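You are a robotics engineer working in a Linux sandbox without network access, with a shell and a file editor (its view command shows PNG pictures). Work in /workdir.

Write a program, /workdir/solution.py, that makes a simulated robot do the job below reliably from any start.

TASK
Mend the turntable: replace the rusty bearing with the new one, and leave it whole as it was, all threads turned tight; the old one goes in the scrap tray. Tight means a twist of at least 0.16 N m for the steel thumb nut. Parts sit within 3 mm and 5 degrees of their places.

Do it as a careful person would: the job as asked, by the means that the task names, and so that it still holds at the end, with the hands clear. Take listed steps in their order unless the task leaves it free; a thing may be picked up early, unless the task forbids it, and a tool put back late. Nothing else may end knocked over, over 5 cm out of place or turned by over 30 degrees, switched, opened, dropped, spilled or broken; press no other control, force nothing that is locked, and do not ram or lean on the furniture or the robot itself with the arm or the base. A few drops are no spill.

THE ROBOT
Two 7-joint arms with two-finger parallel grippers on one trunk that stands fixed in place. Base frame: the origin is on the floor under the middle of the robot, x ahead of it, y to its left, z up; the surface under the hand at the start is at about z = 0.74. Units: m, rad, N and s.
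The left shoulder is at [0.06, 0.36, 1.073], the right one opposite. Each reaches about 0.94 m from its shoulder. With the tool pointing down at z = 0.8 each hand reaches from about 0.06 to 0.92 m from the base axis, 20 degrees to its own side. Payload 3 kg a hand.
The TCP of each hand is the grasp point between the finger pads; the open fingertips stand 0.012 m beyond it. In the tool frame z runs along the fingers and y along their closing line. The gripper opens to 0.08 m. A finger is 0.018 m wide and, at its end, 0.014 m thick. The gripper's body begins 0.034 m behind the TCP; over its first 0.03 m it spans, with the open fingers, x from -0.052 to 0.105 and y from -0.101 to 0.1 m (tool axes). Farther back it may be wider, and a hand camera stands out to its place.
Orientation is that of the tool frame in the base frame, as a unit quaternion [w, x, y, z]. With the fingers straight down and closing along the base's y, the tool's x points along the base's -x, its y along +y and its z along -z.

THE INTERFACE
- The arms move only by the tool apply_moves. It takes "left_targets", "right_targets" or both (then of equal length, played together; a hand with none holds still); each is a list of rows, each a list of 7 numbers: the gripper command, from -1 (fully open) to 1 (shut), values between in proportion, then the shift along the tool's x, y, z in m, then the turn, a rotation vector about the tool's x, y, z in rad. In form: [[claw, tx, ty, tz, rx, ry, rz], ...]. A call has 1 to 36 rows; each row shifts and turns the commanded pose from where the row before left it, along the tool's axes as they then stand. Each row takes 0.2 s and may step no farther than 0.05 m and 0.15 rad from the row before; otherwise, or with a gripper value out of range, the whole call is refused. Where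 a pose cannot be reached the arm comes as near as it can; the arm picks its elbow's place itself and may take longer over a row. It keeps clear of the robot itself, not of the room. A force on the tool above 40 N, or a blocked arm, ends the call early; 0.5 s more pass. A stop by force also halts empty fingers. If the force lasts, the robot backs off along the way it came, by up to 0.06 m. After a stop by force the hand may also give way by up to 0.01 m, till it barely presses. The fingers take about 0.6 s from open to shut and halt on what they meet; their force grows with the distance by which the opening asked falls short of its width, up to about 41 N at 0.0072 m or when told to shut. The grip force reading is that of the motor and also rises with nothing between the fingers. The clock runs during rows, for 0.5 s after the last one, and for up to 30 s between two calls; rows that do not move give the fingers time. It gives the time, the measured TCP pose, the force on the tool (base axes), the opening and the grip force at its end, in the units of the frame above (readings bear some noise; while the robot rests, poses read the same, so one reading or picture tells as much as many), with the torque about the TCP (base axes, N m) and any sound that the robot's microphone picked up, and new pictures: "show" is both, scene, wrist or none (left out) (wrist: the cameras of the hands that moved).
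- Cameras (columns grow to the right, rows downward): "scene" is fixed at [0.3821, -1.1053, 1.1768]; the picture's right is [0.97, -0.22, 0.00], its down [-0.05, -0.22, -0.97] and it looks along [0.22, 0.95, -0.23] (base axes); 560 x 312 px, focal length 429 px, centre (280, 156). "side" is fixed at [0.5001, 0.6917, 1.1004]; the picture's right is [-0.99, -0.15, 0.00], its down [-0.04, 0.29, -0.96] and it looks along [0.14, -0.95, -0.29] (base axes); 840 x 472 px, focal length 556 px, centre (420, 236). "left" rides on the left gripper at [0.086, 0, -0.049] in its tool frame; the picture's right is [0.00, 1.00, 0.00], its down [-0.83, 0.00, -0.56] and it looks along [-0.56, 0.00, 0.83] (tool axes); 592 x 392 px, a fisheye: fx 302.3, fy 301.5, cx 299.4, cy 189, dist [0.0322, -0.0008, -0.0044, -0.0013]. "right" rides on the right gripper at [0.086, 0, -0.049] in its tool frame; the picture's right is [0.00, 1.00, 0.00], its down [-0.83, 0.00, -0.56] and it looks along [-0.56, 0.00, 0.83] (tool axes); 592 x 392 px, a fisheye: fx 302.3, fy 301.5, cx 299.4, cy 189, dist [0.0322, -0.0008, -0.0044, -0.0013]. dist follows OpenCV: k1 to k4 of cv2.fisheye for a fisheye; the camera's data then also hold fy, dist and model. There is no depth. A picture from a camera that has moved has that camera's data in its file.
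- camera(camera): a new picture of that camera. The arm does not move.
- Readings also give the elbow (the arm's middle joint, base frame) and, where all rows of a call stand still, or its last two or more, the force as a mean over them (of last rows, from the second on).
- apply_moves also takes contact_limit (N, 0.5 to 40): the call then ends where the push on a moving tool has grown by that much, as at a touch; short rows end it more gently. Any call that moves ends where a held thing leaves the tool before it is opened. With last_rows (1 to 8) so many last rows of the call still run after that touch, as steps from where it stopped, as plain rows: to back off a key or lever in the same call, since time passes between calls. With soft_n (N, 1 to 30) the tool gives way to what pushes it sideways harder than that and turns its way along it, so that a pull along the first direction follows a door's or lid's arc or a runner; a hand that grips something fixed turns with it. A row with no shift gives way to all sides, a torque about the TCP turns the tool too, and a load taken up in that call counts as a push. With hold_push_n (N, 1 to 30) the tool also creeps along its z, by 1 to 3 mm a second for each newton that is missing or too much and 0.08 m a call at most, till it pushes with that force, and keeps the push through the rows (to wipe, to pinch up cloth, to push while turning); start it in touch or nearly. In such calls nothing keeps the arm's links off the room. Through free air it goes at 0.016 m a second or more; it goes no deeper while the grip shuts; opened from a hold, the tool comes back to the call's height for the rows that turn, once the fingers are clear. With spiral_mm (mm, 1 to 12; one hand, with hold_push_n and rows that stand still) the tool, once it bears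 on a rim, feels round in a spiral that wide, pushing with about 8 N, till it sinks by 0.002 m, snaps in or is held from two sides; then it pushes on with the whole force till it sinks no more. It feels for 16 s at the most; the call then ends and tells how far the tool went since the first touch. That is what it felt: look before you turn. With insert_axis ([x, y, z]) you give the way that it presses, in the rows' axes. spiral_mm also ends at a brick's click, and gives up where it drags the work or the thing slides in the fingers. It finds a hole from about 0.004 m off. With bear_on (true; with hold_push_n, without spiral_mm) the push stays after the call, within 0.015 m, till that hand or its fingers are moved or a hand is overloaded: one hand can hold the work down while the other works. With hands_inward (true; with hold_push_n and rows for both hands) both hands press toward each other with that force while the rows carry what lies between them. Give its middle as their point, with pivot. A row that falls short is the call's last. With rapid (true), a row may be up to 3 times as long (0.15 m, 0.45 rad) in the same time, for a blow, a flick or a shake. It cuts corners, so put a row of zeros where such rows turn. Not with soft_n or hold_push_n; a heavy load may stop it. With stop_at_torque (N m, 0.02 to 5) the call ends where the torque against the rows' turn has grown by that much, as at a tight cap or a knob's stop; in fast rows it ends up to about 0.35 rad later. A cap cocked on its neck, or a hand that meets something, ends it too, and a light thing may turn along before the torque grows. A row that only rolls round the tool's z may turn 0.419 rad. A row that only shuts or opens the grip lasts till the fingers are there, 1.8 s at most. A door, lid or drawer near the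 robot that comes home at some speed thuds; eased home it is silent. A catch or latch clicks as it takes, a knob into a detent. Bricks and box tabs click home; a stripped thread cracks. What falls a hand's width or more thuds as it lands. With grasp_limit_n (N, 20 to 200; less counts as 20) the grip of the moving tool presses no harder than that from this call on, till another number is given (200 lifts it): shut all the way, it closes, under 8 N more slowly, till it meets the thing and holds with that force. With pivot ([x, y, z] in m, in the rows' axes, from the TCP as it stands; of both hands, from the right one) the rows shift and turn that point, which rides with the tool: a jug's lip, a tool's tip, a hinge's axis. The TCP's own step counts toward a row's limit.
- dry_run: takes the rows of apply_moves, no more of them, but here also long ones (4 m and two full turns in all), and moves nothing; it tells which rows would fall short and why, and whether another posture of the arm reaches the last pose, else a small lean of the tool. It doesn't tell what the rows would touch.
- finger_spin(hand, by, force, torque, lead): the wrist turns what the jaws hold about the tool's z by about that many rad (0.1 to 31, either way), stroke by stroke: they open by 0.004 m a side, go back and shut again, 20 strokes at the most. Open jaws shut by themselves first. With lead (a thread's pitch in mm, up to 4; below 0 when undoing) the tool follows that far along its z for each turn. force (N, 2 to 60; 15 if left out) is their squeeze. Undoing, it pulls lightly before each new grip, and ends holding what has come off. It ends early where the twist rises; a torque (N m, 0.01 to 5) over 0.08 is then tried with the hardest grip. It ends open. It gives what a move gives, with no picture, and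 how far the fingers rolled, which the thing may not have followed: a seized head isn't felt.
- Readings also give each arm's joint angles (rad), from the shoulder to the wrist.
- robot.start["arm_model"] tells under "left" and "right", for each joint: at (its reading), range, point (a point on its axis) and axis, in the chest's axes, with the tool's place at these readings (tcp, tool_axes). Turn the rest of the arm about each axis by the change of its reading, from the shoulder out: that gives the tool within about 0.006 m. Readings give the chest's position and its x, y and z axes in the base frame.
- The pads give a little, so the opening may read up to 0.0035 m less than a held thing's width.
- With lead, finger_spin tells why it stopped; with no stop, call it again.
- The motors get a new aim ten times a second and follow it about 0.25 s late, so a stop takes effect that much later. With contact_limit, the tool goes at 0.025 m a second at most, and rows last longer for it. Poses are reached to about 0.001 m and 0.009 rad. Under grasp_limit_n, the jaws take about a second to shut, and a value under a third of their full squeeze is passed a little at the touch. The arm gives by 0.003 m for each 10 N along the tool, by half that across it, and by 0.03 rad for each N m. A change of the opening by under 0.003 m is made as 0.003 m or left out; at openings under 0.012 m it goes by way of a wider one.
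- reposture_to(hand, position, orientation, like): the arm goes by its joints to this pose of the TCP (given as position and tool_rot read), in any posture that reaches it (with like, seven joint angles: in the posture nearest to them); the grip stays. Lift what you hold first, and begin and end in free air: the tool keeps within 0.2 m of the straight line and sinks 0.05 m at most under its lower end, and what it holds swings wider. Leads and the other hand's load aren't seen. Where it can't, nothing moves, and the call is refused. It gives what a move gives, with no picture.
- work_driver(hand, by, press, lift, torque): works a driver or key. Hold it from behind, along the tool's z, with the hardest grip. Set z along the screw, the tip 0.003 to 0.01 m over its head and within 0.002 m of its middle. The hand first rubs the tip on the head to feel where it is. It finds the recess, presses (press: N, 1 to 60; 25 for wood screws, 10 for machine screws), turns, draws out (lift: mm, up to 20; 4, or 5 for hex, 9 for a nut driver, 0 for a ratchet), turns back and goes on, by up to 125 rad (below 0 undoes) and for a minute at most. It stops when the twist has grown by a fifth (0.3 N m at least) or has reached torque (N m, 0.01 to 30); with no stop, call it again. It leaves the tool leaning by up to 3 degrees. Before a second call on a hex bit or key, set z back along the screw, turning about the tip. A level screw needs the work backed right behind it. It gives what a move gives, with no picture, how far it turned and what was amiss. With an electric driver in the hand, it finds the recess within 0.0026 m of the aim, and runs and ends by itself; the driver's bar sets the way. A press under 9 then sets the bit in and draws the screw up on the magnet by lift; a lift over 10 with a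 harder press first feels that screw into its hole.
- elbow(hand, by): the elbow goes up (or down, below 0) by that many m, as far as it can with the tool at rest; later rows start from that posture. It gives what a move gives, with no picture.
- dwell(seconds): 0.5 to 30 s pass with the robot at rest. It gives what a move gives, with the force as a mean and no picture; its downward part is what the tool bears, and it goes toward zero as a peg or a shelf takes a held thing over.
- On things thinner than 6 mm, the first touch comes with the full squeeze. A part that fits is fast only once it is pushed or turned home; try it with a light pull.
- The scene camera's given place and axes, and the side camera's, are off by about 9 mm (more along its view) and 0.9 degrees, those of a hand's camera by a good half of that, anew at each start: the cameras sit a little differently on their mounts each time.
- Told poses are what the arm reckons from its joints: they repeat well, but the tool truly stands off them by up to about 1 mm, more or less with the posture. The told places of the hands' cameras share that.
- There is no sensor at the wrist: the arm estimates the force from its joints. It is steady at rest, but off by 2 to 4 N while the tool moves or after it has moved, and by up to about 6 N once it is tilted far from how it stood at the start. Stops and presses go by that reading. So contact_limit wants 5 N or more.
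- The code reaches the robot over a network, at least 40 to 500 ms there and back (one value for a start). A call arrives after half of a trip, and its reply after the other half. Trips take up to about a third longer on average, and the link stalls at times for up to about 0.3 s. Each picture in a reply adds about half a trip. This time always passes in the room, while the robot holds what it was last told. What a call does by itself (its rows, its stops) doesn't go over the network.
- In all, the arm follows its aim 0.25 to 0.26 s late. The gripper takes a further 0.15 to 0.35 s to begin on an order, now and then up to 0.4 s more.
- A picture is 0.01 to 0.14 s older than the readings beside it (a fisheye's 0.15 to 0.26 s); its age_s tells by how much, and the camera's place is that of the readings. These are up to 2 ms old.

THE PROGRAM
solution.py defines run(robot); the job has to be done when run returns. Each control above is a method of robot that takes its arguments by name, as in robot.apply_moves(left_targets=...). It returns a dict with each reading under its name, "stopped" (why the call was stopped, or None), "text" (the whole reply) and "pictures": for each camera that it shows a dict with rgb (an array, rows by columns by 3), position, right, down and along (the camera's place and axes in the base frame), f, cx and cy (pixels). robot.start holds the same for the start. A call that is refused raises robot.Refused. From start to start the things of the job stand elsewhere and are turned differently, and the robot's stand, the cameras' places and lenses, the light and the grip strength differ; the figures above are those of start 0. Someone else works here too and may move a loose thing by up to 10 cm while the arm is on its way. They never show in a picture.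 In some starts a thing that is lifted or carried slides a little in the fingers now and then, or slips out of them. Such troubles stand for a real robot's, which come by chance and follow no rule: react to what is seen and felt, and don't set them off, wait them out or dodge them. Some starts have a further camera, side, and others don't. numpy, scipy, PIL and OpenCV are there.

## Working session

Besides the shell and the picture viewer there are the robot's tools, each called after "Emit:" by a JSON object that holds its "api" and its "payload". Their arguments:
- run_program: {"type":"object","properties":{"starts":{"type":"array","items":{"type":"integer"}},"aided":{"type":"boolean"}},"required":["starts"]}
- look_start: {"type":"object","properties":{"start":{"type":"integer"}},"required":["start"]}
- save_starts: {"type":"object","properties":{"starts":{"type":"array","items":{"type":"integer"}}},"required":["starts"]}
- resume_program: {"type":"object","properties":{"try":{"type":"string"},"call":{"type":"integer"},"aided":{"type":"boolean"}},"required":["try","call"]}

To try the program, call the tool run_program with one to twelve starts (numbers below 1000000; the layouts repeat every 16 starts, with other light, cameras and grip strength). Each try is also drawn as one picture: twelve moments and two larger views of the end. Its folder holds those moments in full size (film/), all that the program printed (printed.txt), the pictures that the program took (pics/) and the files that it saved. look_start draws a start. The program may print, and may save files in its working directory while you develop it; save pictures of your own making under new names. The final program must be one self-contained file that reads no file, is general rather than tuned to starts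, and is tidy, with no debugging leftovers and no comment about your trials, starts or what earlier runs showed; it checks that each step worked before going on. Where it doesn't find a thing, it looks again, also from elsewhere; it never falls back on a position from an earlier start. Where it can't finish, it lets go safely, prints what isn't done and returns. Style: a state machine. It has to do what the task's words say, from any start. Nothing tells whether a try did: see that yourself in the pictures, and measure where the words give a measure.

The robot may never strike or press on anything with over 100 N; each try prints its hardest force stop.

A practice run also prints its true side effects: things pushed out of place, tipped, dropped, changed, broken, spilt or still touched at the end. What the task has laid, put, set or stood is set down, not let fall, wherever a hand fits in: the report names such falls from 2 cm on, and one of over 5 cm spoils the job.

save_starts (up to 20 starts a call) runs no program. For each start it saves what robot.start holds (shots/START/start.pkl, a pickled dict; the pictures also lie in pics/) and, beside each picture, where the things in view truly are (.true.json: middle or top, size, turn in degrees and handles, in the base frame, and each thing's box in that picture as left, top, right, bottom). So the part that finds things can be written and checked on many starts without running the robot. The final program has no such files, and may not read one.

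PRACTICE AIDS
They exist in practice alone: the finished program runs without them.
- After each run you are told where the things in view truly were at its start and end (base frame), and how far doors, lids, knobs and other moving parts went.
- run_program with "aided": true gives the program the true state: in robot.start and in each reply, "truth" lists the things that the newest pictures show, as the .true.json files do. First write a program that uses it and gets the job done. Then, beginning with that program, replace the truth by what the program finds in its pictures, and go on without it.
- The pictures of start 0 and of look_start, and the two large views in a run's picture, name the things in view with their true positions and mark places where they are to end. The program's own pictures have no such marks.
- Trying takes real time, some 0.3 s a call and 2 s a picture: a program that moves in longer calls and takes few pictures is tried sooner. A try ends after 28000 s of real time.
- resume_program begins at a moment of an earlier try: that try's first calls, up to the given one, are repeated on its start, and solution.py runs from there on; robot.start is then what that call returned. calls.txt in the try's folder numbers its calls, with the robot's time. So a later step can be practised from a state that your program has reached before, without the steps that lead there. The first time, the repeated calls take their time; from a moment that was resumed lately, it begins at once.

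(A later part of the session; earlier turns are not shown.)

View /workdir/v/a.png

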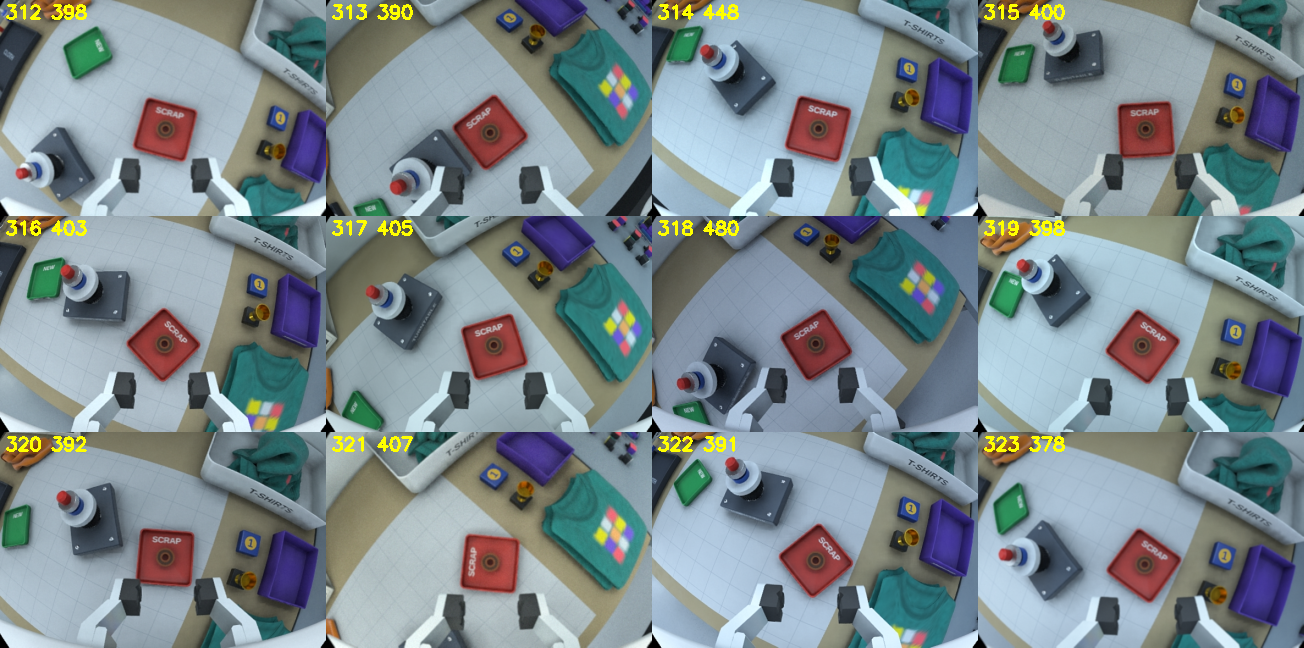

